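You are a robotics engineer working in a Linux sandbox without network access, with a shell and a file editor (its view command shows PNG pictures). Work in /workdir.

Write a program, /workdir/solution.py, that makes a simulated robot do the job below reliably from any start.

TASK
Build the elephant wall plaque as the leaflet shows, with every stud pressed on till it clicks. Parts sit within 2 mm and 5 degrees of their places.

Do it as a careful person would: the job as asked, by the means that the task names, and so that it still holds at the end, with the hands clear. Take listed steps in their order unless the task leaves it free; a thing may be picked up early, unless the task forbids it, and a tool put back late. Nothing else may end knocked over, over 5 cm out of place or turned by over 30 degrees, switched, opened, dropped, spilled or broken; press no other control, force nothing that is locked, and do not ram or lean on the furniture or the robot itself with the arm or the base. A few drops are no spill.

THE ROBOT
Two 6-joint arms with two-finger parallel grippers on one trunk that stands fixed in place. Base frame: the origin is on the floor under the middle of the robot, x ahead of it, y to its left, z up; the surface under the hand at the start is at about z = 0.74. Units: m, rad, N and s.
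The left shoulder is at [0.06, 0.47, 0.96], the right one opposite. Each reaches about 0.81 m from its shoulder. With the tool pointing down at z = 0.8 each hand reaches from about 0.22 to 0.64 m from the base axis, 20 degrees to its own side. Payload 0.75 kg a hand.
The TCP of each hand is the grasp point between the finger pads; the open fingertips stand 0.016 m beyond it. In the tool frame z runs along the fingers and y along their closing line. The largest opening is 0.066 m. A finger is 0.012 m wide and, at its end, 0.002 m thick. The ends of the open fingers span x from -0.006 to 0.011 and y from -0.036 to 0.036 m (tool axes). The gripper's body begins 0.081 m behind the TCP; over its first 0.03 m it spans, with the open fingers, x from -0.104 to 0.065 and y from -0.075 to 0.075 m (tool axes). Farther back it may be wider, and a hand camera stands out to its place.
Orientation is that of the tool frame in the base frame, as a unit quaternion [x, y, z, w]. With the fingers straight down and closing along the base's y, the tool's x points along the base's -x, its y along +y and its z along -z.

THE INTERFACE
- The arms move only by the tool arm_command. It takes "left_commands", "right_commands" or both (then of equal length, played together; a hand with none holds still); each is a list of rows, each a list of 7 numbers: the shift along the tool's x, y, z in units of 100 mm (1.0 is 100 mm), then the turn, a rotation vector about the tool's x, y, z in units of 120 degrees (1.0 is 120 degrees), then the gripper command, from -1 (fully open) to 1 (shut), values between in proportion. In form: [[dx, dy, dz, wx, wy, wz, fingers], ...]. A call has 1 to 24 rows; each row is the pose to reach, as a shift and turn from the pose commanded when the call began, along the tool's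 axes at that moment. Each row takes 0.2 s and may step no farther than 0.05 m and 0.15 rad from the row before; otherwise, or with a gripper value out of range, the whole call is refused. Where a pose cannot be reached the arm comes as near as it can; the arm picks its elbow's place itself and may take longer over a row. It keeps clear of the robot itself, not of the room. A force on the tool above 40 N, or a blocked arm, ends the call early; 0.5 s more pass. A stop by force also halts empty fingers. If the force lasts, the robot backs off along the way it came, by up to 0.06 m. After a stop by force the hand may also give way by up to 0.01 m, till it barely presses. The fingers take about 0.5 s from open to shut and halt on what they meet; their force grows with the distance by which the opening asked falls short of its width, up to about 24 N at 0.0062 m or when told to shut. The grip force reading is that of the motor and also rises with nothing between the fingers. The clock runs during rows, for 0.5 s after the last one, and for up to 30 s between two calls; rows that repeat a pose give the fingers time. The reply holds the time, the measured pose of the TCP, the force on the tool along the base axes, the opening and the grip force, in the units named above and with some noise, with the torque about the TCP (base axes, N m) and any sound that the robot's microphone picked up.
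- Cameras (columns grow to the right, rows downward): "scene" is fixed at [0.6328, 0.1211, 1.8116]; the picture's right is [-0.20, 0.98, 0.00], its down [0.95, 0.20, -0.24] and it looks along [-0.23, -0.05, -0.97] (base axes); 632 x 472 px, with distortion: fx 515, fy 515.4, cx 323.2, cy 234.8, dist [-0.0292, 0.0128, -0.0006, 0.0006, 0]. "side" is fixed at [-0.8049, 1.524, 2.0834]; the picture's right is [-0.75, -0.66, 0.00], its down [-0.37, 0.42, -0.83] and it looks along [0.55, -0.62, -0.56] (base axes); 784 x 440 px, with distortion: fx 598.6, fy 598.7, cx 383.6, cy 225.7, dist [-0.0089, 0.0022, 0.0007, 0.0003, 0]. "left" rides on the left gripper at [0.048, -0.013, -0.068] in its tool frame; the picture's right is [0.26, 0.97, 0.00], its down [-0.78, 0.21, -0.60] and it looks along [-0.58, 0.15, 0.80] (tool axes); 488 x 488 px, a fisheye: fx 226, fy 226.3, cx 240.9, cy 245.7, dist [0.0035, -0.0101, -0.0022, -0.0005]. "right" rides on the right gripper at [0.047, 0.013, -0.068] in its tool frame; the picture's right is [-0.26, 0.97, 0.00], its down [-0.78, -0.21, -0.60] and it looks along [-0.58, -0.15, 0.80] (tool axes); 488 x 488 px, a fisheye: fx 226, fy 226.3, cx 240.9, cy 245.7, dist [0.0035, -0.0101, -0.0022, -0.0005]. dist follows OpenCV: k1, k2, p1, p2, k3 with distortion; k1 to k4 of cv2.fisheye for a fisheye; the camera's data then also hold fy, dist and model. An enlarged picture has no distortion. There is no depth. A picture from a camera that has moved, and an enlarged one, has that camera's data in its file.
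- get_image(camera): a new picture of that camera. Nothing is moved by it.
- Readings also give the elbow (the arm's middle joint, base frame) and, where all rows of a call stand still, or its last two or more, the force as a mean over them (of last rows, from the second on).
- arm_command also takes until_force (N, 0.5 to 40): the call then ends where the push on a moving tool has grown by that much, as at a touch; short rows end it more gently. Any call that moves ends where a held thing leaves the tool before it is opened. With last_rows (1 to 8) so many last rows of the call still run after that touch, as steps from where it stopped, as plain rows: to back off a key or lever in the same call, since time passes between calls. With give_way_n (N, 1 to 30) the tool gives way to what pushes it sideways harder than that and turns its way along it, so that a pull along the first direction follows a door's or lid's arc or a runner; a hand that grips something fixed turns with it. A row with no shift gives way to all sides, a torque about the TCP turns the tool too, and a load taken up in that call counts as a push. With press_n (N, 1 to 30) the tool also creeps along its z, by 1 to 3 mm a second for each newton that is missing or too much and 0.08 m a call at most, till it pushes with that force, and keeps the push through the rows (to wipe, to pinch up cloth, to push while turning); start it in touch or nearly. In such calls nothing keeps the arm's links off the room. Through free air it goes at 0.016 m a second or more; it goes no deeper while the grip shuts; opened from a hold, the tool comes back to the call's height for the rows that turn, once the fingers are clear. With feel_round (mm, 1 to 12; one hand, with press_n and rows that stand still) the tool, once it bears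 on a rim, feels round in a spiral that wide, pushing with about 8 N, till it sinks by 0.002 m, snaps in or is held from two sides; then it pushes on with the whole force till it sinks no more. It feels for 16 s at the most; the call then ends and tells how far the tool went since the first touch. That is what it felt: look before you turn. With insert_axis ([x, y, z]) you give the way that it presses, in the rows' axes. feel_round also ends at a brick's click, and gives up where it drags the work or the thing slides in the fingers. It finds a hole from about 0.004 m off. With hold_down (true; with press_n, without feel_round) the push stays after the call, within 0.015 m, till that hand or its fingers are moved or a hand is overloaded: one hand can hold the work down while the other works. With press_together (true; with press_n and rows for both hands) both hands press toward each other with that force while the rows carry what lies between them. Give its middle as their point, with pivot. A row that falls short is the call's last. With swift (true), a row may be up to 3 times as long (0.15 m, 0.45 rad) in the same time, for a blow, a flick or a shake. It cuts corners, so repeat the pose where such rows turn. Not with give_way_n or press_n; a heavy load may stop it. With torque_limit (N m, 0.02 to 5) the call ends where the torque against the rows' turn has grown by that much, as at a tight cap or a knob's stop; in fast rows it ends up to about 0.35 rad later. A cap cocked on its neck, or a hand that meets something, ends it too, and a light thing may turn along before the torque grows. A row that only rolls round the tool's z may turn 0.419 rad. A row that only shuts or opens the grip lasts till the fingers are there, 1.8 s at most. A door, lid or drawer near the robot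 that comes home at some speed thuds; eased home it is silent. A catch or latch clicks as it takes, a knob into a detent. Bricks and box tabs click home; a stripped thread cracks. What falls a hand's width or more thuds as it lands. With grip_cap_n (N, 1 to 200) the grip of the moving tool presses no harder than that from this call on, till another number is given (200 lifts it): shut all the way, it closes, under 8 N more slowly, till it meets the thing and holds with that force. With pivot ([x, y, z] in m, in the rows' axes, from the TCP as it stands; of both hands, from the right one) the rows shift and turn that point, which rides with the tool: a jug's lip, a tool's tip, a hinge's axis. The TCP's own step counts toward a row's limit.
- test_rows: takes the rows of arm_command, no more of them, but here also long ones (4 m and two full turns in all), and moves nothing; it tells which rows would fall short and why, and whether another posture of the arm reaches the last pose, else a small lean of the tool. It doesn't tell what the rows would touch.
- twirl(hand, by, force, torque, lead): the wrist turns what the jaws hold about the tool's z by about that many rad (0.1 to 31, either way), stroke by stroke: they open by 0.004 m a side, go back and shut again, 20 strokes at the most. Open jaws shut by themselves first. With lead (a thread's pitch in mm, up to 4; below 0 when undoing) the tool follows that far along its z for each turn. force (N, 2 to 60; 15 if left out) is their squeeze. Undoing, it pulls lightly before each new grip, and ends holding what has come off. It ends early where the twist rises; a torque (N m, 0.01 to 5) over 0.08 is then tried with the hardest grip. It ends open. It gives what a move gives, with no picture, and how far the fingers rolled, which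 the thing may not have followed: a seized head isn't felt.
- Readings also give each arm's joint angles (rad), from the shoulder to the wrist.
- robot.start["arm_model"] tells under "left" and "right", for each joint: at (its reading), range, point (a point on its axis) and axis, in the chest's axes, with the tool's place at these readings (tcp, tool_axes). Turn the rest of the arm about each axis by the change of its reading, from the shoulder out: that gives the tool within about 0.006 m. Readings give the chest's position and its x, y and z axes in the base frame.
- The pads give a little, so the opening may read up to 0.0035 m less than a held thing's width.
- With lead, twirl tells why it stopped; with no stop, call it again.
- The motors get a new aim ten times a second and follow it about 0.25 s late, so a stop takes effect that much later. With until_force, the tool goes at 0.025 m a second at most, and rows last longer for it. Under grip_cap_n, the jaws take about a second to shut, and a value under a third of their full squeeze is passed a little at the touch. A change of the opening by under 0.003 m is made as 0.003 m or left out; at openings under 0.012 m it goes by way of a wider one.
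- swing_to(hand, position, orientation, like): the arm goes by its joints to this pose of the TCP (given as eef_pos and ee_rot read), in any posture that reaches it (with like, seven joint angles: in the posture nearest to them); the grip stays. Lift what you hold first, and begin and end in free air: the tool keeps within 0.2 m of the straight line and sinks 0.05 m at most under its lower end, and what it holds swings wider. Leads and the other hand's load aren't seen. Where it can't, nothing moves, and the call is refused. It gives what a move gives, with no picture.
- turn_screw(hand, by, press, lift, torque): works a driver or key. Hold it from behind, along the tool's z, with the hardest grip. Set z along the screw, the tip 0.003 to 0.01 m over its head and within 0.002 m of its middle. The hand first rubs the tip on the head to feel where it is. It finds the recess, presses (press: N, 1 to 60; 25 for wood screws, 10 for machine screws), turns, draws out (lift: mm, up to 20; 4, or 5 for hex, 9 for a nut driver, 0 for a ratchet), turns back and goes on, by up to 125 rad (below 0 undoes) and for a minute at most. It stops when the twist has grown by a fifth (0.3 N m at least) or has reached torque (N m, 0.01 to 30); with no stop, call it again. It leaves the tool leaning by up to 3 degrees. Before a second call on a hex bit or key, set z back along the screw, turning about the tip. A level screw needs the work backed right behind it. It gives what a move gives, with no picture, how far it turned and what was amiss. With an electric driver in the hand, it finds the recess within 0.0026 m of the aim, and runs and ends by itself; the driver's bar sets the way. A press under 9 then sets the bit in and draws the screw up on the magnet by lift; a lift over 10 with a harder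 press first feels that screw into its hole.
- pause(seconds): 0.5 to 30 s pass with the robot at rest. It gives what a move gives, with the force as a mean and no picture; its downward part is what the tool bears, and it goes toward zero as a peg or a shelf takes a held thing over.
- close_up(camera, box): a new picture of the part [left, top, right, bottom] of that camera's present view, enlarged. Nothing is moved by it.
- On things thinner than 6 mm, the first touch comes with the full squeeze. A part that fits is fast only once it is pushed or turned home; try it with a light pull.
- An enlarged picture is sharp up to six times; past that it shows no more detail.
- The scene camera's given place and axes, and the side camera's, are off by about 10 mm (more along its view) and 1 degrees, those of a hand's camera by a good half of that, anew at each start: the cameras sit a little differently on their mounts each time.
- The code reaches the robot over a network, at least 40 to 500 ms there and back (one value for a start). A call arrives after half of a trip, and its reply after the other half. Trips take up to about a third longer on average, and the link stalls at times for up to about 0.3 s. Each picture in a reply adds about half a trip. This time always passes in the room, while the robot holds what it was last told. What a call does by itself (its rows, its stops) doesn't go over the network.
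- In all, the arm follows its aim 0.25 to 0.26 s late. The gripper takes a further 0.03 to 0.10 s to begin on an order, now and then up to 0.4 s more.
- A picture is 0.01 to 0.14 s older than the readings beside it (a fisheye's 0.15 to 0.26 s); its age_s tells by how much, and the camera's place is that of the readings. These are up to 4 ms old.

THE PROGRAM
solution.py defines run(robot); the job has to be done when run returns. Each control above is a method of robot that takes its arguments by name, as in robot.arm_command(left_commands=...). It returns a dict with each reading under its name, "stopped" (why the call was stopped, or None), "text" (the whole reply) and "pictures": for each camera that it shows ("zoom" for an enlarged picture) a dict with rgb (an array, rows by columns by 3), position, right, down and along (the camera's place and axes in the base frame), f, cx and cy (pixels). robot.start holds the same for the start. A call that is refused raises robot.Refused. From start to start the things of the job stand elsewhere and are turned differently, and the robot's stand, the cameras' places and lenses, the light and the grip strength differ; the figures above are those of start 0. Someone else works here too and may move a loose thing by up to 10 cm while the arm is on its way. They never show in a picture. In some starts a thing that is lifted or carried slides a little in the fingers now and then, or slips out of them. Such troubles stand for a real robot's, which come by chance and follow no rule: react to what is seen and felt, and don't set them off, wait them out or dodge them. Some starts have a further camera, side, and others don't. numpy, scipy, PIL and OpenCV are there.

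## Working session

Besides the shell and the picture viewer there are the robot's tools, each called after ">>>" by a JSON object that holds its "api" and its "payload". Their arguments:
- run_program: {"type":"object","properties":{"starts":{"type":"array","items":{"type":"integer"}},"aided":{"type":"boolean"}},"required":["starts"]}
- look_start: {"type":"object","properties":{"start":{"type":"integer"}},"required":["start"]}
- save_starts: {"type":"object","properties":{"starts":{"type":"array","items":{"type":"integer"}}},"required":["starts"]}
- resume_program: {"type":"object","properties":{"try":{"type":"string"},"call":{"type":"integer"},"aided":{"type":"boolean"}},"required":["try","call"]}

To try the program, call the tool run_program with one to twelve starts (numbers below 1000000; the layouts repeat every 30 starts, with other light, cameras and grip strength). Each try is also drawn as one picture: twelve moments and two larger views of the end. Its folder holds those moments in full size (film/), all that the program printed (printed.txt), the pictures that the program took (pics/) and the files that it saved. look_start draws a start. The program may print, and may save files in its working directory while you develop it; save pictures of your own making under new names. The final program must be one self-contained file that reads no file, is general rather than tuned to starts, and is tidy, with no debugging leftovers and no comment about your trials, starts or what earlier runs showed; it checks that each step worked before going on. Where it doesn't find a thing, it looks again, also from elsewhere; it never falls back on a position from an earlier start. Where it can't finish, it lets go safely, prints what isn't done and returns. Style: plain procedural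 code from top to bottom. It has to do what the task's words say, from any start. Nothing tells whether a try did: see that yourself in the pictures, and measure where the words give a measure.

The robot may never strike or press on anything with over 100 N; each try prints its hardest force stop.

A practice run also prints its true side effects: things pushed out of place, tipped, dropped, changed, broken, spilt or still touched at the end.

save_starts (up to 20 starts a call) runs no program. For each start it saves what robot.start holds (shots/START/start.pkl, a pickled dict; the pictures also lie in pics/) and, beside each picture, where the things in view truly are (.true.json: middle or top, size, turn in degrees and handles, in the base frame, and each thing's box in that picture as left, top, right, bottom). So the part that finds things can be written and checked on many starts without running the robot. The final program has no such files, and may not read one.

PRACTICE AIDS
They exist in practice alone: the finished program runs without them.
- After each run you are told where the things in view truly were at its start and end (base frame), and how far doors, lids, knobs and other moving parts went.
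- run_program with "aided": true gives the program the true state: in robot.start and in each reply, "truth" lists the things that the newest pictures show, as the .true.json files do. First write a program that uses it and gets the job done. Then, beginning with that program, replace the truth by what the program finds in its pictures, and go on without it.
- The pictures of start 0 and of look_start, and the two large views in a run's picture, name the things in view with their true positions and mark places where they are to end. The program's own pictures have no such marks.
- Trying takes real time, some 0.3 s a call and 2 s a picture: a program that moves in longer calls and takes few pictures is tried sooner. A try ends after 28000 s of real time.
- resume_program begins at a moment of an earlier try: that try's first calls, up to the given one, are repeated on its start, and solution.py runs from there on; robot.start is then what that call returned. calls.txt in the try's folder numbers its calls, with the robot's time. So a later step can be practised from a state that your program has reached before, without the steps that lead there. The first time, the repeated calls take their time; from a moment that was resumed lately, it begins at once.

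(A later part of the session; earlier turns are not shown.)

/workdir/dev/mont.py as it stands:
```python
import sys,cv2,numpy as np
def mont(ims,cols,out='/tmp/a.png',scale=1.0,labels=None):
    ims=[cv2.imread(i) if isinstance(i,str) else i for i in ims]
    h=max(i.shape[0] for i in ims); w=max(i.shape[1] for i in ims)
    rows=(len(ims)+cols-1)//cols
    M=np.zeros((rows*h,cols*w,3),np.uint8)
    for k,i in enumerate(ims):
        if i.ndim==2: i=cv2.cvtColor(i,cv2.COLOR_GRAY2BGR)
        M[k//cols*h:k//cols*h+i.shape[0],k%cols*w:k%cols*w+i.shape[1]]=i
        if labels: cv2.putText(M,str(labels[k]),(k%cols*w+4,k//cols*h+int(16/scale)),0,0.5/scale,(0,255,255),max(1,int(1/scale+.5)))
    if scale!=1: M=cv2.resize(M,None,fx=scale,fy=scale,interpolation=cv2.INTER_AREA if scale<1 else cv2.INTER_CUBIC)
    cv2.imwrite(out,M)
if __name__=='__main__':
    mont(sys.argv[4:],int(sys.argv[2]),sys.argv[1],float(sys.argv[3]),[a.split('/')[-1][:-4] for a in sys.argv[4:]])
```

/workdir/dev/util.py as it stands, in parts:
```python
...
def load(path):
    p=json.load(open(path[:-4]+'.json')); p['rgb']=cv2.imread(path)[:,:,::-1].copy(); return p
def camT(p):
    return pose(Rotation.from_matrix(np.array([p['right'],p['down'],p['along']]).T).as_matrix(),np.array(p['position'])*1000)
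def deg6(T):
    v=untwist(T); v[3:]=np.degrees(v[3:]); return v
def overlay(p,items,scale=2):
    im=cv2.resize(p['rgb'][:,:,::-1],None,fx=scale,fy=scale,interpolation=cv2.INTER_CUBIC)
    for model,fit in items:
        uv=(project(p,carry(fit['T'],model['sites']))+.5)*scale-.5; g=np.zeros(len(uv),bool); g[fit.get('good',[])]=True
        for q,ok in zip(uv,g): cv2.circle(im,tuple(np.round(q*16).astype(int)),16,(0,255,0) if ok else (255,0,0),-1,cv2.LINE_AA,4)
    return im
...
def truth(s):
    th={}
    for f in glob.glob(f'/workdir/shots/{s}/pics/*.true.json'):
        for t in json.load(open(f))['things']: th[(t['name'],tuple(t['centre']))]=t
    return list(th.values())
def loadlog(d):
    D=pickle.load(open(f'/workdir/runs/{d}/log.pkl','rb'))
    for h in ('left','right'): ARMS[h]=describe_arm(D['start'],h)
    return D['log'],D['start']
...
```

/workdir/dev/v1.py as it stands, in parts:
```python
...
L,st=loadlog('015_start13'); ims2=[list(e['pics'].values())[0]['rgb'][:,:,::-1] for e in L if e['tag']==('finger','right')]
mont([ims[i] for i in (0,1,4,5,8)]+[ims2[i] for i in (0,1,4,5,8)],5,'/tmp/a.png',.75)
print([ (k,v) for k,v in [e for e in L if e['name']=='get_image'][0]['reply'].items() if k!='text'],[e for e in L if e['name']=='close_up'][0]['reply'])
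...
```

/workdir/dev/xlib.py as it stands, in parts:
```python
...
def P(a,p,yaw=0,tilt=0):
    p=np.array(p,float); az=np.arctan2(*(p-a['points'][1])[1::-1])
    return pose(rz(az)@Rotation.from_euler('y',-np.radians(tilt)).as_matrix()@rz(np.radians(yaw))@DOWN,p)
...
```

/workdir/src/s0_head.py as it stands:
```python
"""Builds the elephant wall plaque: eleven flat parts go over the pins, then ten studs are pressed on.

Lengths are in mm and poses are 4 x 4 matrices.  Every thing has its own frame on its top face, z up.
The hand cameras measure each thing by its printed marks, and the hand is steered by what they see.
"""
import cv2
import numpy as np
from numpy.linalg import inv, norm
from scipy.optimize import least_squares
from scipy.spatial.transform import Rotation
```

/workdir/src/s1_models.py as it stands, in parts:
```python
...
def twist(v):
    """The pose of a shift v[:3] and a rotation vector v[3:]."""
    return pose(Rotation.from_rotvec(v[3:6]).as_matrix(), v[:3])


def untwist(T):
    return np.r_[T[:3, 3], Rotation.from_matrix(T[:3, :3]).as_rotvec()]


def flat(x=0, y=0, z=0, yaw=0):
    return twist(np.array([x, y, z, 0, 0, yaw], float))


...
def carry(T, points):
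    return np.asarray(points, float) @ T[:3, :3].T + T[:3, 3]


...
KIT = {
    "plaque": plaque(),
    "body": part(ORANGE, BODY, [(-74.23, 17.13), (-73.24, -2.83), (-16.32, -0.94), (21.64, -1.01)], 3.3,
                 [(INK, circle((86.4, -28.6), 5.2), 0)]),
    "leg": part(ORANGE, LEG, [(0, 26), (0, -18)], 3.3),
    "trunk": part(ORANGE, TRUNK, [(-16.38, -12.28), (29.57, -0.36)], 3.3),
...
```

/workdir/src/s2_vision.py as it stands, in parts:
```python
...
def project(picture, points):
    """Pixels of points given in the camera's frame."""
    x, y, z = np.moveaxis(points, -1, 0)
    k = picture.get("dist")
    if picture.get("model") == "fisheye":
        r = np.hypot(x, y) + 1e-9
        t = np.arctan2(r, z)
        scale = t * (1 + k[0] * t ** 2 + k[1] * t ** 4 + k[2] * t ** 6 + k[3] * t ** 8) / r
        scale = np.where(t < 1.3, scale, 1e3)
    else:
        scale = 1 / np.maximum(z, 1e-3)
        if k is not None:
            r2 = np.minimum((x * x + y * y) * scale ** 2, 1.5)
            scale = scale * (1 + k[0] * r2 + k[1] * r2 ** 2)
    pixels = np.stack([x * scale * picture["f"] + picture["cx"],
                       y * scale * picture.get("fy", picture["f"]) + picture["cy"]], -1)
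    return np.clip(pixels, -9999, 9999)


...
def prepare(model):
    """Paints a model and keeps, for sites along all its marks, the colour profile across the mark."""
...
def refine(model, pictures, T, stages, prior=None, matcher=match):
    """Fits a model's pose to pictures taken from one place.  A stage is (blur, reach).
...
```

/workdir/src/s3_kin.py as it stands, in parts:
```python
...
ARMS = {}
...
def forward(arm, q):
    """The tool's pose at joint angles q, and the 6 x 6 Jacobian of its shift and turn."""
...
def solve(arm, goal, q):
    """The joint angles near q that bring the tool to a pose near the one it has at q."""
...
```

```bash
cd /workdir; cat dev/util.py dev/xlib.py dev/mk.sh dev/e8.py
```

```text
import json,pickle,sys,os,time,glob
import numpy as np
np.set_printoptions(precision=3, suppress=True, linewidth=170)
for f in sorted(glob.glob('/workdir/src/s*.py')): exec(compile(open(f).read(),f,'exec'))
from mont import mont
def load(path):
    p=json.load(open(path[:-4]+'.json')); p['rgb']=cv2.imread(path)[:,:,::-1].copy(); return p
def camT(p):
    return pose(Rotation.from_matrix(np.array([p['right'],p['down'],p['along']]).T).as_matrix(),np.array(p['position'])*1000)
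def deg6(T):
    v=untwist(T); v[3:]=np.degrees(v[3:]); return v
def overlay(p,items,scale=2):
    im=cv2.resize(p['rgb'][:,:,::-1],None,fx=scale,fy=scale,interpolation=cv2.INTER_CUBIC)
    for model,fit in items:
        uv=(project(p,carry(fit['T'],model['sites']))+.5)*scale-.5; g=np.zeros(len(uv),bool); g[fit.get('good',[])]=True
        for q,ok in zip(uv,g): cv2.circle(im,tuple(np.round(q*16).astype(int)),16,(0,255,0) if ok else (255,0,0),-1,cv2.LINE_AA,4)
    return im
def plot(series,h=150,w=1200):
    ims=[]
    for S in series:
        im=np.full((h,w,3),255,np.uint8); lo=min(s.min() for s in S); hi=max(s.max() for s in S)
        for s,c in zip(S,((255,0,0),(0,0,255),(0,150,0))):
            pts=np.c_[np.linspace(60,w-10,len(s)),(h-8)-(s-lo)/(hi-lo+1e-9)*(h-16)].astype(np.int32); cv2.polylines(im,[pts],False,c,1,cv2.LINE_AA)
            for q in pts: cv2.circle(im,tuple(q),2,c,-1)
        cv2.putText(im,'%.2f'%hi,(0,12),0,.45,0); cv2.putText(im,'%.2f'%lo,(0,h-4),0,.45,0); cv2.line(im,(0,h-1),(w,h-1),0); ims.append(im)
    return ims
def last(k=1): return sorted(glob.glob('/workdir/runs/*'))[-k]
def truth(s):
    th={}
    for f in glob.glob(f'/workdir/shots/{s}/pics/*.true.json'):
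        for t in json.load(open(f))['things']: th[(t['name'],tuple(t['centre']))]=t
    return list(th.values())
def loadlog(d):
    D=pickle.load(open(f'/workdir/runs/{d}/log.pkl','rb'))
    for h in ('left','right'): ARMS[h]=describe_arm(D['start'],h)
    return D['log'],D['start']
def scatter(sets,lim,size=380,title=''):
    im=np.full((size,size,3),255,np.uint8); (x0,x1),(y0,y1)=lim
    f=lambda x,y:(int((x-x0)/(x1-x0)*size),int((y1-y)/(y1-y0)*size))
    st=10 if x1-x0>30 else 5 if x1-x0>12 else 1
    for v in np.arange(-200,200,st): cv2.line(im,f(v,y0),f(v,y1),(120,)*3 if v==0 else (225,)*3); cv2.line(im,f(x0,v),f(x1,v),(120,)*3 if v==0 else (225,)*3)
    for (xs,ys),c in zip(sets,((255,0,0),(0,0,255),(0,150,0),(0,160,220))):
        for x,y in zip(xs,ys): cv2.circle(im,f(x,y),2,c,-1)
    cv2.putText(im,title+' grid %d'%st,(3,14),0,.5,0); cv2.rectangle(im,(0,0),(size-1,size-1),0); return im
import pickle
np.set_printoptions(precision=2, suppress=True, linewidth=170)
X={}; LOG=[]
DOWN=np.diag([-1.,1,-1])
def rz(a): return Rotation.from_euler('z',a).as_matrix()
def call(name,**k):
    r=getattr(X['robot'],name)(**k)
    if 'left_eef_pos' in r: note(r)
    LOG.append({'name':name,'args':k,'reply':{a:b for a,b in r.items() if a not in('pictures','truth')},'pics':r.get('pictures'),'tag':X.get('tag'),
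        **{h:{k:np.copy(a[k]) for k in ('q','c')} for h,a in ARMS.items()}})
    return r
def note(r):
    for h,a in ARMS.items():
        q=np.array(r[h+'_joint angles'])[JOINTS]; F,J=forward(a,q)
        Wt=np.diag([1/.1]*3+[1/.0008]*3); A=np.vstack([Wt@J,np.eye(6)/.0007]); b=np.r_[Wt@gap(F,read_tool(r,h)),np.zeros(6)]
        a['q']=q+np.linalg.lstsq(A,b,rcond=None)[0]; a['T']=forward(a,a['q'])[0]
def begin(robot):
    X['robot']=robot
    for h in ('left','right'): ARMS[h]=describe_arm(robot.start,h); ARMS[h]['grip']=-1
    note(robot.start)
    for a in ARMS.values(): a['c']=a['q']
def seed(a,T):
    w=T[:3,3]-200*T[:3,2]-a['points'][1]; az=np.arctan2(w[1],w[0]); d=min(norm(w),600); h=np.arccos(d/606)
    up=np.arctan2(w[2],np.hypot(w[0],w[1])); q1=np.pi/2-up-h-.197; q2=2*h+.197
    roll=(np.arctan2(-T[0,1],T[1,1])-az+np.pi)%(2*np.pi)-np.pi
    sg=a['axes'][0,2]
    return np.array([sg*az,q1,q2,0,np.pi-q1-q2,-sg*roll])
def ik(a,T):
    q=solve(a,T,seed(a,T)); assert (q>a['range'][:,0]).all() and (q<a['range'][:,1]).all() and norm(gap(forward(a,q)[0],T))<.1,q
    return q
def rows(a,qs,**k):
    for i in range(0,len(qs),24):
        base=inv(forward(a,a['c'])[0]); R=[]
        for q in qs[i:i+24]:
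            v=untwist(base@forward(a,q)[0]); R.append([float(x) for x in np.r_[v[:3]/100,v[3:]/np.radians(120),a['grip']]])
        a['c']=qs[i:i+24][-1]; r=call('arm_command',**{a['hand']+'_commands':R},**k)
        if r['stopped']: print('STOP',r['stopped'])
    return r
def swing(a,T):
    q=ik(a,T); a['c']=q
    return call('swing_to',hand=a['hand'],position=list(T[:3,3]/1000),orientation=list(Rotation.from_matrix(T[:3,:3]).as_quat()),like=list(np.insert(q,2,0)))
def line(a,T,hold=0):
    q1=ik(a,T); q0=a['c']; T0=forward(a,q0)[0]; n=int(max(np.abs(q1-q0).max()/.09,norm(T[:3,3]-T0[:3,3])/30))+1; qs=[]
    for i in range(1,n+1):
        q=q0+(q1-q0)*i/n; G=forward(a,q)[0]; G[:3,3]=T0[:3,3]+(T[:3,3]-T0[:3,3])*i/n; qs.append(solve(a,G,q))
    return rows(a,qs+[qs[-1]]*hold)
def P(a,p,yaw=0,tilt=0):
    p=np.array(p,float); az=np.arctan2(*(p-a['points'][1])[1::-1])
    return pose(rz(az)@Rotation.from_euler('y',-np.radians(tilt)).as_matrix()@rz(np.radians(yaw))@DOWN,p)
def camT(p): return pose(Rotation.from_matrix(np.array([p['right'],p['down'],p['along']]).T).as_matrix(),np.array(p['position'])*1000)
def zoom(a,pts,C=None,pad=8):
    f=X['robot'].start['pictures'][a['hand']]
    C=a['T']@inv(read_tool(X['robot'].start,a['hand']))@camT(f) if C is None else C
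    uv=project(f,carry(inv(C),pts)); lo=np.clip(uv.min(0)-pad,20,440); hi=np.clip(uv.max(0)+pad,48,468)
    return call('close_up',camera=a['hand'],box=[int(x) for x in np.r_[lo,hi]])
def end():
    pickle.dump({'log':LOG,'start':X['robot'].start},open('log.pkl','wb'))
#!/bin/sh
# mk.sh exp.py : experiment on top of s0..s3
cd /workdir; cat src/s0*.py src/s1*.py src/s2*.py src/s3*.py dev/xlib.py dev/$1 > solution.py; python -m py_compile solution.py
def band(a,q):
    lev=-forward(a,q)[1][2,1]/500
    return np.array([0,9.8-29.4*lev,-9,0,0,0])/1000, np.array([5.5,-2.8+15.2*lev,7,2,2.5,4.5])/1000
def coarse(a,G,n=3):
    qg=ik(a,G); b,w=band(a,qg); need=qg-a['q']; way=np.clip(need/.002,-1,1); c=qg+b+way*w
    rows(a,[a['c']+(c-a['c'])*(i+1)/n for i in range(n)]); a['way']=way
def shove(a,d,n=1,**k):
    T=forward(a,a['c'])[0]; v=T[:3,:3].T@d/100; a['c']=solve(a,pose(T[:3,:3],T[:3,3]+d),a['c'])
    call('arm_command',**{a['hand']+'_commands':[[float(x) for x in v*(i+1)/n]+[0,0,0,a['grip']] for i in range(n)]},**k)
def fine(a,G,dz,V,g):
    T,J=forward(a,a['q']); e=carry(G,[0,0,18])-carry(T,[0,0,18]); t=J[:3,0]/norm(J[:3,0]); r=np.cross(t,J[3:,0])
    et,er=e@t,e@r; d=g*(et*t+er*r)+[0,0,dz]
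    if g and abs(et)>.25:
        way=np.sign(et); d+=(way-a['way'][0])*.0055*J[:3,0]*V['k']; a['way'][0]=way
    if V.get('press') and not g: 
        shove(a,d,1,until_force=20)
    else: shove(a,d,V['n'])
def run(robot):
    begin(robot); out={}
    try:
        for h,s in (('left',1),('right',-1)): swing(ARMS[h],P(ARMS[h],[300,s*400,950]))
        a=ARMS['left']; S=a['points'][1]
        for name,V in (('a',dict(k=.7,g=.7,n=1,R=550,dz=1.2,z=7)),('b',dict(k=.7,g=.4,n=1,R=550,dz=1.5,z=9)),('c',dict(k=.7,g=0,n=1,R=550,dz=3,z=7))):
            rng=np.random.default_rng(1); res=[]; t0=LOG[-1]['reply']['clock']
            for i in range(16):
                r=rng.uniform(400,640); az=rng.uniform(-1.05,-.85); tilt=max(0,np.degrees(np.arcsin((r-V['R'])/200)))
                G=P(a,S*[1,1,0]+[r*np.cos(az),r*np.sin(az),835],rng.uniform(-60,60),tilt); up=lambda z:pose(G[:3,:3],G[:3,3]+[0,0,z])
                X['tag']='go'; line(a,up(45)); X['tag']=name
                def err():
                    e=gap(a['T'],G); p=carry(a['T'],[0,0,18])-carry(G,[0,0,18]); return np.cos(az)*p[0]+np.sin(az)*p[1],-np.sin(az)*p[0]+np.cos(az)*p[1],p[2],e[5]*1000
                coarse(a,up(V['z'])); row=[err()]
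                for n in range(7): fine(a,G,-V['dz'],V,V['g']); row.append(err())
                res.append(row)
            res=np.array(res); print(name); print(np.sqrt((res**2).mean(0)).T[[0,1,3]]); print('d',np.diff(res,axis=1).mean((0,1)),np.diff(res,axis=1).std((0,1)))
    finally: end()
```

View /workdir/start0/pics/000_scene.png

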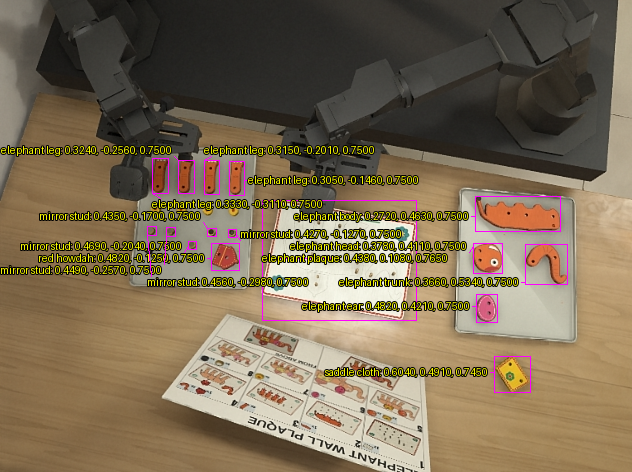

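```bash
cd /workdir; cat dev/k2.py; cat dev/e4.py; cat dev/p1.py; ls shots/0 shots/0/pics; python - <<'E'
import sys; sys.path.insert(0,'dev')
from util import *
for t in truth(0): print(t)
E
```

```text
from util import *
TZ=pickle.load(open('TZ.pkl','rb')); L=pickle.load(open('../runs/004_start0/log.pkl','rb')); st=pickle.load(open('../shots/0/start.pkl','rb'))
a=describe_arm(st,'left'); print(a['points'],a['axes'],a['at'],a['tool'],a['range'])
obs=[];r=None
for name,k,rep,pics in L:
    if 'left_eef_pos' in rep: r=rep
    if name=='get_image' and len(obs)<13: obs.append((r,camT(pics['left'])))
def fuse(r):
    q=np.array(r['left_joint angles'])[JOINTS]; T=read_tool(r,'left'); F,J=forward(a,q)
    Wt=np.diag([1/.1]*3+[1/.0008]*3); A=np.vstack([Wt@J,np.eye(6)/.0007]); b=np.r_[Wt@gap(F,T),np.zeros(6)]
    return q+np.linalg.lstsq(A,b,rcond=None)[0]
Q=[fuse(r) for r,_ in obs]
for q,(r,C) in zip(Q,obs): print(q,deg6(inv(forward(a,q)[0])@C))
M=inv(forward(a,Q[0])[0])@obs[0][1]
def res(x,mode):
    out=[]
    for q,T in zip(Q,TZ):
        F,J=forward(a,q); lever=-J[2]/400
        dq=x[:6]+x[6:12]*lever*mode
        C=forward(a,q+dq)[0]@M@twist(x[12:18]); W=twist(np.r_[438+x[18],108+x[19],753+x[20],0,0,0])@twist(np.r_[0,0,0,x[22],x[23],0])@flat(yaw=np.radians(-89)+x[21])
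        e=gap(C@T,W); e2=gap(C,W@inv(T)); out.append(np.r_[e2[:3],np.degrees(e[3:])])
    return np.array(out)
for mode,base in ((0,1e-4),(1,1e-4),(1,.02)):
    sig=np.r_[[.04]*6,[.03]*6,[5]*3,[.012]*3,1,1,2,.01,base,base]
    r=least_squares(lambda x:np.r_[(res(x,mode)/np.r_[.3,.3,.3,.1,.1,.1]).ravel(),x/sig],np.zeros(24),x_scale=sig)
    print(mode,'off',np.degrees(r.x[:6]),'sag',np.degrees(r.x[6:12]),'cam',deg6(twist(r.x[12:18])),r.x[18:]); print(res(r.x,mode).std(0))
print(res(r.x,1))
def run(robot):
    begin(robot); th=robot.start['truth']; th=th['things'] if isinstance(th,dict) else th
    pl=[t for t in th if 'plaque' in t['name']][0]; W=flat(*(np.array(pl['centre'][:2])*1000),753,np.radians(pl['yaw'])); X['W']=W
    for h,s in (('left',1),('right',-1)): swing(ARMS[h],P(ARMS[h],[300,s*400,950]))
    try:
      for h,s in (('right',-1),):
        a=ARMS[h]; S=a['points'][1]
        def at(r,az,z): return S*[1,1,0]+[r*np.cos(np.radians(az)),r*np.sin(np.radians(az)),z]
        az0=np.degrees(np.arctan2(*(W[:3,3]-S)[1::-1]))
        for r,daz,z,yaw,tilt in ((300,s*30,900,-s*80,20),(420,s*35,850,-s*90,20),(520,s*25,850,-s*90,10),(400,0,950,0,25),(480,0,860,0,10),(540,0,850,60,0),(560,0,850,130,0),(570,-s*5,860,-60,0),(560,0,900,-130,10),(600,-s*8,860,0,25),(610,-s*8,860,-160,20),(520,-s*18,860,s*80,5)):
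            X['tag']=('go',h); line(a,P(a,at(r,az0+daz,z),yaw,tilt)); c=a['c']
            X['tag']=('cal',h); call('get_image',camera=h)
        X['tag']=('go',h); line(a,P(a,at(560,az0,850),0,5))
        for g in (-1,-.5,0,.5,1):
            a['grip']=g; X['tag']=('grip',h); rows(a,[a['c']]*3)
            X['tag']=('finger',h); w=33*(1-g)/2
            for sg in (1,-1): zoom(a,carry(a['T'],[[-12,sg*w-12,22],[12,sg*w+12,22],[12,sg*w-12,-5],[-12,sg*w+12,-5]]))
        a['grip']=-1; X['tag']=('go',h); line(a,P(a,[330,s*300,880]))
        things=[t for t in th if s*(t['centre'][1]-pl['centre'][1])>.1]; seen=set()
        spots=[]
        for t in things:
            if t['name'] not in seen: seen.add(t['name']); spots.append((t['name'],np.array(t['centre'])*1000,max(t['size'])*500))
        spots+=[('stud',np.array(t['centre'])*1000,9) for t in things if 'stud' in t['name']][1:]
        for name,p,rad in spots:
            for up,yaw,tilt in ((75,0,5),(42,70,0)):
                X['tag']=('go',h)
                if norm(p[:2]-S[:2])>570: yaw,tilt=0,25
                line(a,P(a,p+[0,0,up],yaw,tilt)); X['tag']=('part',h,name,p)
                call('get_image',camera=h); zoom(a,p+lifted(circle((0,0),max(rad+10,60 if 'stud' in name else 0))))
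        X['tag']=('go',h); line(a,P(a,[300,s*400,950]))
    finally: end()
from util import *
TZ=pickle.load(open('TZ.pkl','rb')); P='../runs/004_start0/pics/'
views=[]
for j,n in enumerate(range(5,90,7)):
    for k in (1,2,3):
        p=load(P+f'{n+k:03d}_zoom.png'); im=cv2.GaussianBlur(p['rgb'].astype(np.float32),(0,0),.6)
        views.append((p,im,TZ[j]))
pins={'trunk':(-114.4,13.4,18),'eye':(-68.4,25.2,27),'neckU':(-38,24,38),'neckL':(-37,4,30),'clothA':(20,6,28),'clothB':(58,6,28),'howU':(39,63.6,18),'howL':(39,46.6,10),
 'u1':(-24.1,-22.2,10),'u2':(14,-22.2,10),'u3':(56,-22.2,10),'u4':(92,-20.2,10),'l1':(-30.7,-65.8,18),'l2':(12.4,-66.2,18),'l3':(57.6,-66.2,18),'l4':(99.4,-63.6,18)}
def hull(v,cam):
    x,y,h,r,c=v
    cs=[];rs=[]
    for rr,z in ((r,0),(r,h-c),(r-c,h)):
        s=cam[2]/(cam[2]-z); cs.append(cam[:2]+(np.array([x,y])-cam[:2])*s); rs.append(rr*s)
    return np.array(cs),np.array(rs)
def outline(v,cam):
    cs,rs=hull(v,cam); pts=np.vstack([circle(c,r,48) for c,r in zip(cs,rs)]); H=pts[cv2.convexHull(pts.astype(np.float32),returnPoints=False)[:,0]]
    return walk(H,1.0)
out={}
for name,(x,y,h) in pins.items():
    v=np.array([x,y,h,3,1.])
    for reach in (4,3,2,1,.8,.8):
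        obs=[]
        for p,im,T in views:
            cam=inv(T)[:3,3]; pts,n=outline(v,cam); o=np.arange(-reach-.6,reach+.61,.1)
            uv=project(p,carry(T,lifted(pts[:,None]+o[:,None]*n[:,None]))); ok=within(p,uv,3).all(1)
            if ok.sum()<8: continue
            c=sample(im,uv[ok]); b=c[...,2]; g=np.gradient(b,axis=1)[:,6:-6]; k=g.argmax(1); kk=np.clip(k,1,g.shape[1]-2); i=np.arange(len(k))
            a_,b_,c_=g[i,kk-1],g[i,kk],g[i,kk+1]; off=o[6:-6][kk]+.1*np.clip(.5*(a_-c_)/np.minimum(a_-2*b_+c_,-1e-6),-1,1)
            inner=c[i,np.maximum(kk-1,0)]; outer=c[i,np.minimum(kk+12,len(o)-1)]
            good=(k==kk)&(inner[:,0]-inner[:,2]>15)&(outer[:,2]>80)&(np.abs(outer[:,0]-outer[:,2])<30)
            if good.sum()>5: obs.append((cam,(pts[ok]+off[:,None]*n[ok])[good],n[ok][good]))
        def res(v):
            R=[]
            for cam,q,n in obs:
                cs,rs=hull(v,cam); R.append(((n@cs.T+rs).max(1)-(q*n).sum(1)))
            return np.r_[np.concatenate(R),(v[4]-1)*30]
        r=least_squares(res,v,loss='cauchy',f_scale=.15*max(1,reach)); v=r.x
    print(name.ljust(7),v,len(obs),'%.2f'%np.median(np.abs(r.fun))); out[name]=v
pickle.dump(out,open('pins.pkl','wb'))
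shots/0:
pics
start.pkl

shots/0/pics:
000_left.json
000_left.png
000_left.true.json
000_right.json
000_right.png
000_right.true.json
000_scene.json
000_scene.png
000_scene.true.json
000_side.json
000_side.png
000_side.true.json
{'name': 'elephant plaque', 'centre': [0.438, 0.108, 0.765], 'size': [0.296, 0.208, 0.05], 'yaw': -89.0, 'tilt': 0, 'foot_top_z': [0.74, 0.79], 'box': [163, 116, 373, 268]}
{'name': 'elephant body', 'centre': [0.272, 0.463, 0.75], 'size': [0.179, 0.065, 0.01], 'yaw': -84.0, 'tilt': 0, 'foot_top_z': [0.745, 0.755], 'box': [423, 148, 475, 206]}
{'name': 'elephant trunk', 'centre': [0.366, 0.534, 0.75], 'size': [0.083, 0.082, 0.01], 'yaw': -84.0, 'tilt': 0, 'foot_top_z': [0.745, 0.755], 'box': [435, 208, 459, 246]}
{'name': 'red howdah', 'centre': [0.482, -0.125, 0.75], 'size': [0.051, 0.052, 0.01], 'yaw': -9.0, 'tilt': 0, 'foot_top_z': [0.745, 0.755], 'box': [102, 180, 127, 199]}
{'name': 'elephant head', 'centre': [0.378, 0.411, 0.75], 'size': [0.059, 0.06, 0.01], 'yaw': -84.0, 'tilt': 0, 'foot_top_z': [0.745, 0.755], 'box': [403, 201, 430, 234]}
{'name': 'saddle cloth', 'centre': [0.604, 0.491, 0.745], 'size': [0.061, 0.044, 0.01], 'yaw': -138.0, 'tilt': 0, 'foot_top_z': [0.74, 0.75], 'box': [373, 292, 386, 309]}
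{'name': 'elephant ear', 'centre': [0.482, 0.421, 0.75], 'size': [0.04, 0.055, 0.01], 'yaw': -84.0, 'tilt': 0, 'foot_top_z': [0.745, 0.755], 'box': [388, 248, 402, 264]}
{'name': 'elephant leg', 'centre': [0.305, -0.146, 0.75], 'size': [0.027, 0.075, 0.01], 'yaw': -81.0, 'tilt': 0, 'foot_top_z': [0.745, 0.755], 'box': [81, 60, 132, 124]}
{'name': 'elephant leg', 'centre': [0.315, -0.201, 0.75], 'size': [0.027, 0.075, 0.01], 'yaw': -81.0, 'tilt': 0, 'foot_top_z': [0.745, 0.755], 'box': [53, 66, 105, 132]}
{'name': 'elephant leg', 'centre': [0.324, -0.256, 0.75], 'size': [0.027, 0.075, 0.01], 'yaw': -81.0, 'tilt': 0, 'foot_top_z': [0.745, 0.755], 'box': [30, 73, 82, 140]}
{'name': 'elephant leg', 'centre': [0.333, -0.311, 0.75], 'size': [0.027, 0.075, 0.01], 'yaw': -81.0, 'tilt': 0, 'foot_top_z': [0.745, 0.755], 'box': [13, 80, 62, 147]}
{'name': 'mirror stud', 'centre': [0.427, -0.127, 0.75], 'size': [0.017, 0.017, 0.011], 'yaw': -81.0, 'tilt': 0, 'foot_top_z': [0.745, 0.756], 'box': [108, 163, 121, 176]}
{'name': 'mirror stud', 'centre': [0.435, -0.17, 0.75], 'size': [0.017, 0.017, 0.011], 'yaw': -81.0, 'tilt': 0, 'foot_top_z': [0.745, 0.756], 'box': [87, 165, 100, 178]}
{'name': 'mirror stud', 'centre': [0.469, -0.204, 0.75], 'size': [0.017, 0.017, 0.011], 'yaw': -9.0, 'tilt': 0, 'foot_top_z': [0.745, 0.756], 'box': [74, 181, 85, 194]}
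{'name': 'mirror stud', 'centre': [0.449, -0.257, 0.75], 'size': [0.017, 0.017, 0.011], 'yaw': -81.0, 'tilt': 0, 'foot_top_z': [0.745, 0.756], 'box': [52, 169, 63, 181]}
{'name': 'mirror stud', 'centre': [0.456, -0.298, 0.75], 'size': [0.017, 0.017, 0.011], 'yaw': -81.0, 'tilt': 0, 'foot_top_z': [0.745, 0.756], 'box': [39, 171, 50, 183]}
```

```bash
cd /workdir; python - <<'E'
import re
p='src/s2_vision.py'; s=open(p).read()
s=s.replace('''    pixels = np.stack([x * scale * picture["f"] + picture["cx"],
                       y * scale * picture.get("fy", picture["f"]) + picture["cy"]], -1)
    return np.clip(pixels, -9999, 9999)''','''    pixels = np.stack([x * scale * picture["f"] + picture["cx"],
                       y * scale * picture.get("fy", picture["f"]) + picture["cy"]], -1)
    return np.clip(pixels - 0.25 * (picture.get("model") == "fisheye"), -9999, 9999)''')
open(p,'w').write(s)
p='src/s0_head.py'; s=open(p).read().replace('eleven','ten'); open(p,'w').write(s)
E
cat > dev/k3.py <<'E'
from util import *
t=time.time(); prepare(KIT['plaque']); print('prep',time.time()-t)
ST=[(4,8),(3,8),(2,8),(1.4,8),(1,8),(.6,6),(.6,4)]
out={}
for s in (0,13,17):
  for h,run in (('left','007'),('right','015')):
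    L,st=loadlog(f'{run}_start{s}'); a=ARMS[h]
    pl=[t for t in truth(s) if 'plaque' in t['name']][0]; W=flat(*(np.array(pl['centre'][:2])*1000),753,np.radians(pl['yaw']))
    E=[e for e in L if e['tag']==('cal',h)]; obs=[]; corr=np.eye(4)
    for e in E:
        p=e['pics'][h]; C=camT(p); t=time.time()
        f=max((refine(KIT['plaque'],[p],inv(C@c)@W,ST) for c in (corr,np.eye(4))),key=lambda f:f['count'])
        if f['count']>150: corr=inv(C)@W@inv(f['T']); obs.append((e[h]['q'],f['T'],f['cov'],C))
        print(f['count'],'%.2f'%f['share'],end=' | ')
    print(time.time()-t); out[s,h]=(obs,W,a)
pickle.dump(out,open('k3.pkl','wb'))
E
cd dev; python k3.py
```

```text
prep 0.1888883113861084
933 0.98 | 778 0.82 | 458 0.48 | 921 0.97 | 840 0.90 | 721 0.87 | 689 0.82 | 442 0.73 | 714 0.77 | 414 1.00 | 660 0.73 | 389 0.41 | 0.08684158325195312
120 0.22 | 747 0.94 | 890 0.94 | 844 0.88 | 776 0.82 | 855 0.87 | 571 0.99 | 803 0.83 | 430 0.77 | 847 0.91 | 558 0.73 | 535 0.56 | 0.06349658966064453
929 0.98 | 779 0.82 | 588 0.62 | 922 0.96 | 811 0.83 | 610 0.73 | 551 0.74 | 557 0.89 | 714 0.78 | 447 0.94 | 743 0.85 | 505 0.54 | 0.06215953826904297
451 0.56 | 413 0.50 | 471 0.50 | 626 0.65 | 641 0.67 | 812 0.84 | 554 1.00 | 718 0.78 | 508 0.99 | 865 0.89 | 599 0.83 | 465 0.49 | 0.06186103820800781
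323 0.34 | 774 0.81 | 537 0.57 | 820 0.86 | 754 0.75 | 664 0.78 | 514 0.79 | 649 0.90 | 699 0.75 | 566 0.92 | 544 0.77 | 523 0.55 | 0.0665445327758789
364 0.38 | 481 0.51 | 829 0.87 | 643 0.67 | 558 0.59 | 815 0.83 | 613 0.99 | 766 0.80 | 562 0.90 | 842 0.91 | 757 0.88 | 544 0.58 | 0.06468343734741211
```

```bash
cd /workdir/dev; cat > k4.py <<'E'
from util import *
D=pickle.load(open('k3.pkl','rb'))
for (s,h),(obs,W,a) in D.items():
    M=inv(forward(a,obs[0][0])[0])@obs[0][3]
    def res(x,white=True):
        out=[]
        for q,T,cov,_ in obs:
            F,J=forward(a,q); dq=x[:6]+x[18:24]*(-J[2]/400)
            C=forward(a,q+dq)[0]@M@twist(x[6:12]); P=W@twist(x[12:18])
            e=untwist(inv(T)@inv(C)@P)
            if white:
                out.append(np.linalg.solve(np.linalg.cholesky(4*cov+np.diag([.3**2]*3+[.001**2]*3)),e))
            else:
                tip=carry(inv(M),[0,0,16]); out.append(np.r_[carry(C,tip)-carry(P@inv(T),tip),np.degrees(e[3:])])
        return np.array(out)
    for name,sag,base in (('plain',1e-6,1e-6),('base',1e-6,.02),('sag',.03,1e-6),('both',.03,.02)):
        sig=np.r_[[.05]*6,[6]*3,[.012]*3,20,20,10,base,base,.1,[sag]*6]; t=time.time()
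        r=least_squares(lambda x:np.r_[res(x).ravel(),x/sig],np.zeros(24),x_scale=sig,loss='soft_l1')
        sd=np.sqrt(np.diag(inv(r.jac.T@r.jac)))
        print(s,h,name.ljust(5),'cost %.0f'%r.cost,res(r.x,False).std(0),'off',np.degrees(r.x[:6]).round(1),'cam',r.x[6:9].round(1),sd[6:9].round(1),'z %.1f'%r.x[14],np.degrees(r.x[15:17]).round(2),'sag',np.degrees(r.x[19:23]).round(1),'%.1fs'%(time.time()-t))
E
python k4.py
```

```text
0 left plain cost 95 [ 0.483  9.438 13.687  0.251  1.691  0.088] off [ 0.3  0.4  0.  -0.5 -2.6 -0.8] cam [-6.8  1.7 -2.3] [0.7 0.7 0.9] z -2.0 [-0. -0.] sag [ 0.  0. -0. -0.] 1.2s
0 left base  cost 86 [ 0.408  9.38  13.323  0.249  1.7    0.059] off [ 0.2  0.3  0.1 -0.3 -2.5 -0.9] cam [-6.6  1.5 -1.7] [0.7 0.6 0.8] z -2.6 [-0.44 -0.09] sag [ 0. -0. -0. -0.] 1.3s
0 left sag   cost 92 [ 0.453  9.391 13.627  0.245  1.679  0.091] off [ 0.3 -0.3 -0.  -0.5 -2.6 -0.8] cam [-6.7  0.7 -0.9] [0.7 1.5 1.9] z -2.3 [-0. -0.] sag [ 0.2  0.4  0.  -0.3] 1.2s
0 left both  cost 86 [ 0.413  9.339 13.309  0.247  1.7    0.059] off [ 0.3 -0.1  0.4 -0.3 -2.3 -0.9] cam [-6.6  1.7 -2. ] [0.7 1.4 1.8] z -0.8 [-0.48 -0.06] sag [ 0.2 -0.4 -0.1  0.2] 1.5s
0 right plain cost 18 [0.546 1.749 0.982 0.171 0.095 0.117] off [-0.5  0.5 -0.1  1.2  0.9 -2.2] cam [ 1.4  5.2 -2. ] [0.6 0.6 0.8] z -2.8 [-0.  0.] sag [ 0. -0.  0. -0.] 1.3s
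0 right base  cost 16 [0.473 1.688 0.868 0.162 0.099 0.117] off [-0.5  0.7 -0.2  1.2  1.  -2.3] cam [ 1.3  5.4 -2. ] [0.6 0.6 0.8] z -4.4 [-0.25 -0.16] sag [ 0. -0.  0. -0.] 1.3s
0 right sag   cost 17 [0.526 1.693 0.997 0.183 0.094 0.118] off [-0.5  0.1  0.2  1.2  1.2 -2.2] cam [ 1.4  5.8 -2.9] [0.6 1.1 1.5] z 0.3 [-0.  0.] sag [ 0.2 -0.4  0.  -0. ] 1.6s
0 right both  cost 15 [0.432 1.587 0.932 0.16  0.109 0.118] off [-0.5  0.2  0.2  1.3  1.5 -2.2] cam [ 1.4  6.2 -3.1] [0.6 1.1 1.5] z -0.9 [-0.33 -0.26] sag [ 0.3 -0.8 -0.   0.3] 1.3s
13 left plain cost 40 [1.172 2.262 7.274 1.307 0.151 0.056] off [-1.4 -0.2  0.6  4.8  0.4 -3.5] cam [2.6 3.1 5.6] [0.6 0.8 1. ] z -4.0 [-0.  0.] sag [ 0.  0. -0. -0.] 1.5s
13 left base  cost 35 [1.093 2.101 7.397 1.334 0.192 0.056] off [-1.4  0.3  0.3  4.8  0.8 -3.4] cam [2.6 3.5 5.5] [0.6 0.7 0.9] z -6.4 [-0.44  0.41] sag [-0. -0. -0. -0.] 1.5s
13 left sag   cost 40 [1.177 2.213 7.252 1.304 0.152 0.056] off [-1.4 -0.4  0.6  4.8  0.4 -3.5] cam [2.6 3.1 5.7] [0.6 1.5 2. ] z -3.9 [-0.  0.] sag [ 0.1  0.2 -0.2 -0.3] 1.4s
13 left both  cost 35 [1.103 2.083 7.411 1.332 0.194 0.056] off [-1.4  0.3  0.3  4.8  0.8 -3.4] cam [2.6 4.1 4.7] [0.6 1.4 1.9] z -5.2 [-0.46  0.42] sag [ 0.  -0.1 -0.3 -0.2] 1.8s
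13 right plain cost 195 [ 9.23  10.376 18.534  3.173  3.121  1.409] off [ 0.   0.3  1.8 -1.8  0.2  0.5] cam [ 4.8 -3.7 -0.4] [0.7 0.7 0.9] z -10.8 [-0.  0.] sag [ 0.  0. -0.  0.] 1.6s
13 right base  cost 193 [ 9.183 10.39  18.206  3.178  3.116  1.406] off [-0.  -0.1  1.9 -1.6  0.3  0.4] cam [ 4.8 -4.  -0.1] [0.7 0.7 0.9] z -7.0 [0.02 0.41] sag [ 0.  0. -0. -0.] 1.5s
13 right sag   cost 193 [ 9.293 10.24  18.475  3.199  3.102  1.407] off [ 0.   0.8  0.9 -1.8 -0.4  0.4] cam [ 4.6 -4.1  0.5] [0.7 1.3 1.8] z -16.3 [-0.  0.] sag [-0.2  1.9 -0.1 -2.2] 1.4s
13 right both  cost 190 [ 9.186 10.369 18.092  3.228  3.087  1.401] off [-0.1  0.7  0.8 -1.5 -0.7  0.3] cam [ 4.5 -4.6  0.9] [0.8 1.4 1.8] z -12.2 [0.18 0.69] sag [-0.4  2.3 -0.1 -2.8] 1.6s
17 left plain cost 411 [36.42  15.349  4.522  5.599  3.003  6.255] off [-1.2  0.1  0.5  4.4  0.1  2.1] cam [ 2.2  0.5 -1.8] [0.7 0.9 1.1] z -6.4 [-0. -0.] sag [ 0.  0. -0. -0.] 1.3s
17 left base  cost 409 [36.421 15.219  4.701  5.587  3.026  6.264] off [-1.2  0.3  0.5  4.5  0.1  2.1] cam [ 2.1  0.6 -1.5] [0.7 0.9 1.2] z -8.7 [-0.32  0.14] sag [ 0. -0. -0. -0.] 1.6s
17 left sag   cost 410 [36.505 15.275  4.453  5.629  3.012  6.256] off [-1.1  0.1  0.3  4.4  0.1  2.1] cam [ 2.2  2.1 -3.6] [0.7 1.7 2.2] z -4.3 [-0. -0.] sag [-0.   0.5 -0.1 -1.6] 1.3s
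17 left both  cost 408 [36.544 15.141  4.602  5.614  3.033  6.266] off [-1.2  0.3  0.4  4.6  0.1  2.1] cam [ 2.1  3.  -4.5] [0.7 1.7 2.3] z -4.8 [-0.36  0.08] sag [-0.1  0.3 -0.  -1.8] 1.5s
17 right plain cost 231 [ 5.05  24.03  14.156  4.69   0.489  0.567] off [-0.6  0.1 -0.1  2.8 -0.5  1.5] cam [-2.   0.2 -4.9] [0.8 1.1 1.5] z -5.4 [ 0. -0.] sag [ 0.  0. -0. -0.] 1.2s
17 right base  cost 221 [ 4.793 24.21  15.042  4.639  0.52   0.586] off [-0.4  0.2 -0.1  2.5 -0.5  1.8] cam [-1.8 -0.2 -5.1] [0.8 1.  1.4] z -5.8 [ 0.35 -0.47] sag [ 0.  0. -0. -0.] 1.2s
17 right sag   cost 229 [ 5.193 23.911 14.164  4.775  0.464  0.569] off [-0.5 -0.9  0.2  2.8 -0.5  1.6] cam [-2.1 -0.  -4.1] [0.8 1.6 2.3] z -3.8 [ 0. -0.] sag [ 0.4  0.3 -0.1 -0.9] 1.2s
17 right both  cost 219 [ 4.903 24.1   14.804  4.729  0.471  0.588] off [-0.4 -0.6 -0.   2.5 -0.7  1.8] cam [-2.  -0.5 -4.2] [0.8 1.6 2.2] z -5.3 [ 0.41 -0.38] sag [ 0.2  0.8 -0.1 -1.2] 1.3s
```

```bash
cd /workdir/dev; cat > k5.py <<'E'
from util import *
D=pickle.load(open('k3.pkl','rb')); prepare(KIT['plaque'])
ST=[(3,8),(2,8),(1.4,8),(1,8),(.6,6),(.6,4)]
out={}
for (s,h),(obs,W,a) in D.items():
    M=inv(forward(a,obs[0][0])[0])@obs[0][3]
    L,st=loadlog({'left':'007','right':'015'}[h]+f'_start{s}'); E=[e for e in L if e['tag']==('cal',h)]
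    def cam(x,q):
        F,J=forward(a,q); return forward(a,q+x[:6]+x[18:24]*(-J[2]/400))[0]@M@twist(x[6:12])
    def res(x,white=True):
        out=[]
        for q,T,cov,_ in obs:
            C=cam(x,q); P=W@twist(x[12:18]); e=untwist(inv(T)@inv(C)@P)
            if white: out.append(np.linalg.solve(np.linalg.cholesky(4*cov+np.diag([.3**2]*3+[.001**2]*3)),e))
            else:
                tip=carry(inv(M),[0,0,16]); out.append(np.r_[carry(C,tip)-carry(P@inv(T),tip),np.degrees(e[3:])])
        return np.array(out)
    for name,sag,base in (('pre',1e-6,.02),('plain',1e-6,1e-6),('base',1e-6,.02),('both',.03,.02)):
        sig=np.r_[[.05]*6,[6]*3,[.012]*3,20,20,10,base,base,.1,[sag]*6]; t=time.time()
        r=least_squares(lambda x:np.r_[res(x).ravel(),x/sig],np.zeros(24),x_scale=sig,loss='soft_l1')
        if name=='pre':
            obs=[]; cn=[]
            for e in E:
                f=refine(KIT['plaque'],[e['pics'][h]],inv(cam(r.x,e[h]['q']))@W@twist(r.x[12:18]),ST); obs.append((e[h]['q'],f['T'],f['cov'],camT(e['pics'][h]))); cn.append(f['count'])
            print(cn); continue
        if name=='base': out[s,h]=(r.x,M,W,a); R=res(r.x,False)
        print(s,h,name.ljust(5),'cost %.0f'%r.cost,res(r.x,False).std(0),'off',np.degrees(r.x[:6]).round(1),'cam',r.x[6:9].round(1),'z %.1f'%r.x[14],np.degrees(r.x[15:17]).round(2))
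    if s==13: print(R)
pickle.dump(out,open('k5.pkl','wb'))
E
python k5.py
```

```text
[933, 778, 599, 921, 840, 721, 689, 442, 714, 414, 660, 529]
0 left plain cost 33 [0.466 1.965 1.25  0.308 0.126 0.102] off [ 0.3  0.4 -0.1 -0.5 -2.5 -0.8] cam [-6.8  2.  -2.8] z -0.8 [-0. -0.]
0 left base  cost 23 [0.305 2.031 1.406 0.306 0.101 0.079] off [ 0.3  0.4 -0.1 -0.3 -2.4 -1. ] cam [-6.6  1.8 -2.3] z -1.5 [-0.42 -0.11]
0 left both  cost 23 [0.3   2.049 1.401 0.306 0.097 0.079] off [ 0.3  0.3  0.  -0.3 -2.4 -1. ] cam [-6.6  2.  -2.5] z -0.9 [-0.42 -0.1 ]
[771, 745, 890, 843, 776, 855, 571, 803, 430, 847, 558, 535]
0 right plain cost 24 [0.934 1.923 1.887 0.175 0.191 0.148] off [-0.5  0.6 -0.1  1.2  0.8 -2.2] cam [ 1.4  5.3 -2.2] z -3.7 [-0.  0.]
0 right base  cost 22 [0.873 1.83  1.893 0.158 0.206 0.143] off [-0.5  0.9 -0.2  1.2  1.  -2.3] cam [ 1.3  5.6 -2.2] z -6.1 [-0.29 -0.23]
0 right both  cost 21 [0.82  1.738 2.14  0.165 0.231 0.143] off [-0.5  0.3  0.1  1.3  1.4 -2.2] cam [ 1.4  6.3 -3.1] z -2.6 [-0.36 -0.31]
[929, 779, 586, 922, 811, 610, 551, 557, 714, 447, 743, 622]
13 left plain cost 32 [0.576 2.111 0.68  0.095 0.142 0.06 ] off [-1.4 -0.2  0.6  4.8  0.5 -3.5] cam [2.6 3.4 5.4] z -3.6 [-0.  0.]
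13 left base  cost 27 [0.466 1.978 0.788 0.07  0.185 0.058] off [-1.4  0.3  0.2  4.8  0.8 -3.5] cam [2.6 3.8 5.2] z -5.9 [-0.41  0.41]
13 left both  cost 27 [0.466 1.953 0.805 0.071 0.187 0.058] off [-1.4  0.2  0.2  4.8  0.9 -3.5] cam [2.6 4.4 4.4] z -4.4 [-0.42  0.42]
[[ 0.052 -0.218  0.265 -0.002 -0.055  0.057]
 [-1.303  6.951 -2.458 -0.082  0.628  0.027]
 [ 0.131 -0.837 -1.235  0.135  0.165 -0.001]
 [ 0.849  0.396  0.244  0.114  0.006  0.045]
 [-0.04   0.058  0.373  0.089 -0.042 -0.082]
 [ 0.119 -0.175  0.231 -0.036 -0.015 -0.077]
 [-0.049 -0.041  0.089 -0.03   0.053  0.055]
 [-0.165  0.097  0.108 -0.055 -0.062  0.093]
 [-0.374 -0.257 -0.117 -0.08  -0.039 -0.041]
 [ 0.154 -0.167 -0.083  0.027 -0.041  0.033]
 [-0.095 -0.107 -0.387 -0.02  -0.017 -0.037]
 [-0.034 -0.244  0.153  0.013  0.001 -0.079]]
[675, 354, 796, 678, 641, 812, 554, 718, 508, 865, 599, 464]
13 right plain cost 71 [ 5.918  7.322 20.271  4.622  0.405  0.377] off [ 0.1  0.2  1.1 -1.7  1.1  0.7] cam [ 5.1 -3.7 -0.9] z -6.4 [-0.  0.]
13 right base  cost 62 [ 6.059  7.395 19.783  4.646  0.395  0.351] off [-0.  -0.   1.3 -1.4  1.1  0.5] cam [ 4.7 -3.9 -0.4] z -5.8 [-0.31  0.29]
13 right both  cost 60 [ 6.055  7.373 19.347  4.674  0.355  0.355] off [-0.1  0.9  0.7 -1.4  0.3  0.4] cam [ 4.6 -4.2  0. ] z -10.0 [-0.19  0.44]
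[[  4.262  -2.613  -5.333  -0.154  -0.661  -0.567]
 [-21.225  25.691 -71.628 -16.708  -0.95   -0.963]
 [ -1.062  -4.893  -3.168   0.034  -0.7     0.343]
 [ -0.203  -0.066   0.493   0.007  -0.019   0.184]
 [ -0.877  -0.744   1.104   0.323   0.056   0.01 ]
 [  0.247   0.742  -0.302  -0.034  -0.14   -0.111]
 [  0.54    0.711   0.582   0.334   0.115  -0.169]
 [ -0.363   0.628   0.657   0.116   0.192   0.125]
 [  0.092   1.109   1.13    0.174   0.241   0.249]
 [ -0.153   0.198  -0.192   0.044   0.087  -0.104]
 [ -0.003   0.645   0.148   0.057   0.193   0.139]
 [ -0.488   0.021   0.859   0.134   0.177  -0.038]]
[824, 773, 537, 820, 754, 664, 514, 649, 699, 566, 544, 523]
17 left plain cost 61 [0.948 2.879 1.306 0.239 0.31  0.136] off [-1.2  0.3  0.4  4.5 -0.   2. ] cam [ 2.3  1.  -2.4] z -7.8 [-0. -0.]
17 left base  cost 59 [0.967 2.701 1.166 0.253 0.336 0.135] off [-1.2  0.5  0.4  4.5  0.1  2. ] cam [ 2.2  1.1 -2.2] z -9.2 [-0.33  0.16]
17 left both  cost 58 [1.004 2.66  1.08  0.229 0.316 0.134] off [-1.2  1.   0.1  4.6 -0.1  2. ] cam [ 2.2  3.5 -5.2] z -6.8 [-0.34  0.1 ]
[818, 236, 828, 643, 558, 815, 613, 766, 562, 842, 757, 544]
17 right plain cost 127 [ 9.683 13.058  7.956  4.035  4.11   1.065] off [-0.6  0.  -0.2  2.8 -0.3  1.5] cam [-2.   0.1 -4.8] z -3.5 [ 0. -0.]
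17 right base  cost 118 [ 9.674 13.216  7.396  4.005  4.067  1.043] off [-0.5  0.1 -0.4  2.5 -0.2  1.8] cam [-1.8 -0.1 -5.2] z -3.6 [ 0.35 -0.44]
17 right both  cost 115 [ 9.706 13.255  7.786  4.072  4.117  1.051] off [-0.5 -0.5 -0.5  2.5 -0.7  1.8] cam [-2.  -0.7 -4. ] z -3.7 [ 0.52 -0.25]
```

```bash
cd /workdir/dev; cat > k6.py <<'E'
from util import *
D=pickle.load(open('k5.pkl','rb')); prepare(KIT['plaque'])
ST=[(3,8),(2,8),(1.4,8),(1,8),(.6,6),(.6,4)]; ims=[]
for s,h,i in ((13,'left',1),(13,'right',1),(13,'right',0),(13,'right',2),(17,'right',1),(0,'left',2)):
    x,M,W,a=D[s,h]; L,st=loadlog({'left':'007','right':'015'}[h]+f'_start{s}'); idx=[k for k,e in enumerate(L) if e['tag']==('cal',h)]; e=L[idx[i]]
    C=forward(a,e[h]['q']+x[:6])[0]@M@twist(x[6:12]); p=e['pics'][h]
    f=refine(KIT['plaque'],[p],inv(C)@W@twist(x[12:18]),ST); ims.append(overlay(p,[(KIT['plaque'],f)],1))
    print(s,h,i,f['count'],deg6(inv(f['T'])@inv(C)@W@twist(x[12:18])),'age',p.get('age_s'),'cam vs readings',deg6(inv(forward(a,e[h]['q'])[0]@M)@camT(p)),L[idx[i]-1]['reply']['text'][:100].replace('\n',' '))
cv2.imwrite('/tmp/a.png',np.vstack([np.hstack(ims[:3]),np.hstack(ims[3:])]))
E
python k6.py
```

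```text
13 left 1 779 [ 6.278 -0.108 -0.608 -0.081  0.628  0.027] age 0.234 cam vs readings [ 0.153 -0.037  0.124 -0.025  0.006 -0.003] clock: 14.7 left_eef_pos: [0.4759, 0.431, 0.8412] left_ee_rot: [0.735, 0.658, 0.115, 0.121] left_ft_
13 right 1 354 [ 32.498  -3.301  35.137 -16.747  -0.984  -1.005] age 0.22 cam vs readings [-0.999 -0.008 -0.226  0.038 -0.073  0.03 ] clock: 9.5 left_eef_pos: [0.2982, 0.3997, 0.9457] left_ee_rot: [0.142, 0.99, 0.002, -0.009] left_ft_
13 right 0 674 [ 0.305  0.216 -0.285 -0.154 -0.66  -0.566] age 0.242 cam vs readings [ 0. -0.  0.  0. -0. -0.] clock: 7.4 left_eef_pos: [0.2983, 0.3996, 0.9455] left_ee_rot: [0.143, 0.99, 0.002, -0.008] left_ft_
13 right 2 796 [-3.922 -0.026 -0.985  0.034 -0.7    0.343] age 0.222 cam vs readings [-0.085  0.118 -0.054  0.039  0.055  0.037] clock: 12.0 left_eef_pos: [0.2981, 0.3998, 0.9456] left_ee_rot: [0.142, 0.99, 0.002, -0.009] left_ft
17 right 1 449 [ 22.537 -10.187  33.808 -13.991   0.206  -0.013] age 0.206 cam vs readings [-0.668 -0.332  0.022  0.062  0.023 -0.006] clock: 9.6 left_eef_pos: [0.2986, 0.4001, 0.9456] left_ee_rot: [0.14, 0.99, 0.002, -0.009] left_ft_f
0 left 2 599 [ 0.131 -0.039 -0.017  0.07   0.123  0.046] age 0.193 cam vs readings [-0.11   0.309 -0.367  0.062  0.006  0.046] clock: 23.6 left_eef_pos: [0.5511, 0.3107, 0.8356] left_ee_rot: [0.81, 0.581, 0.048, 0.062] left_ft_
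```

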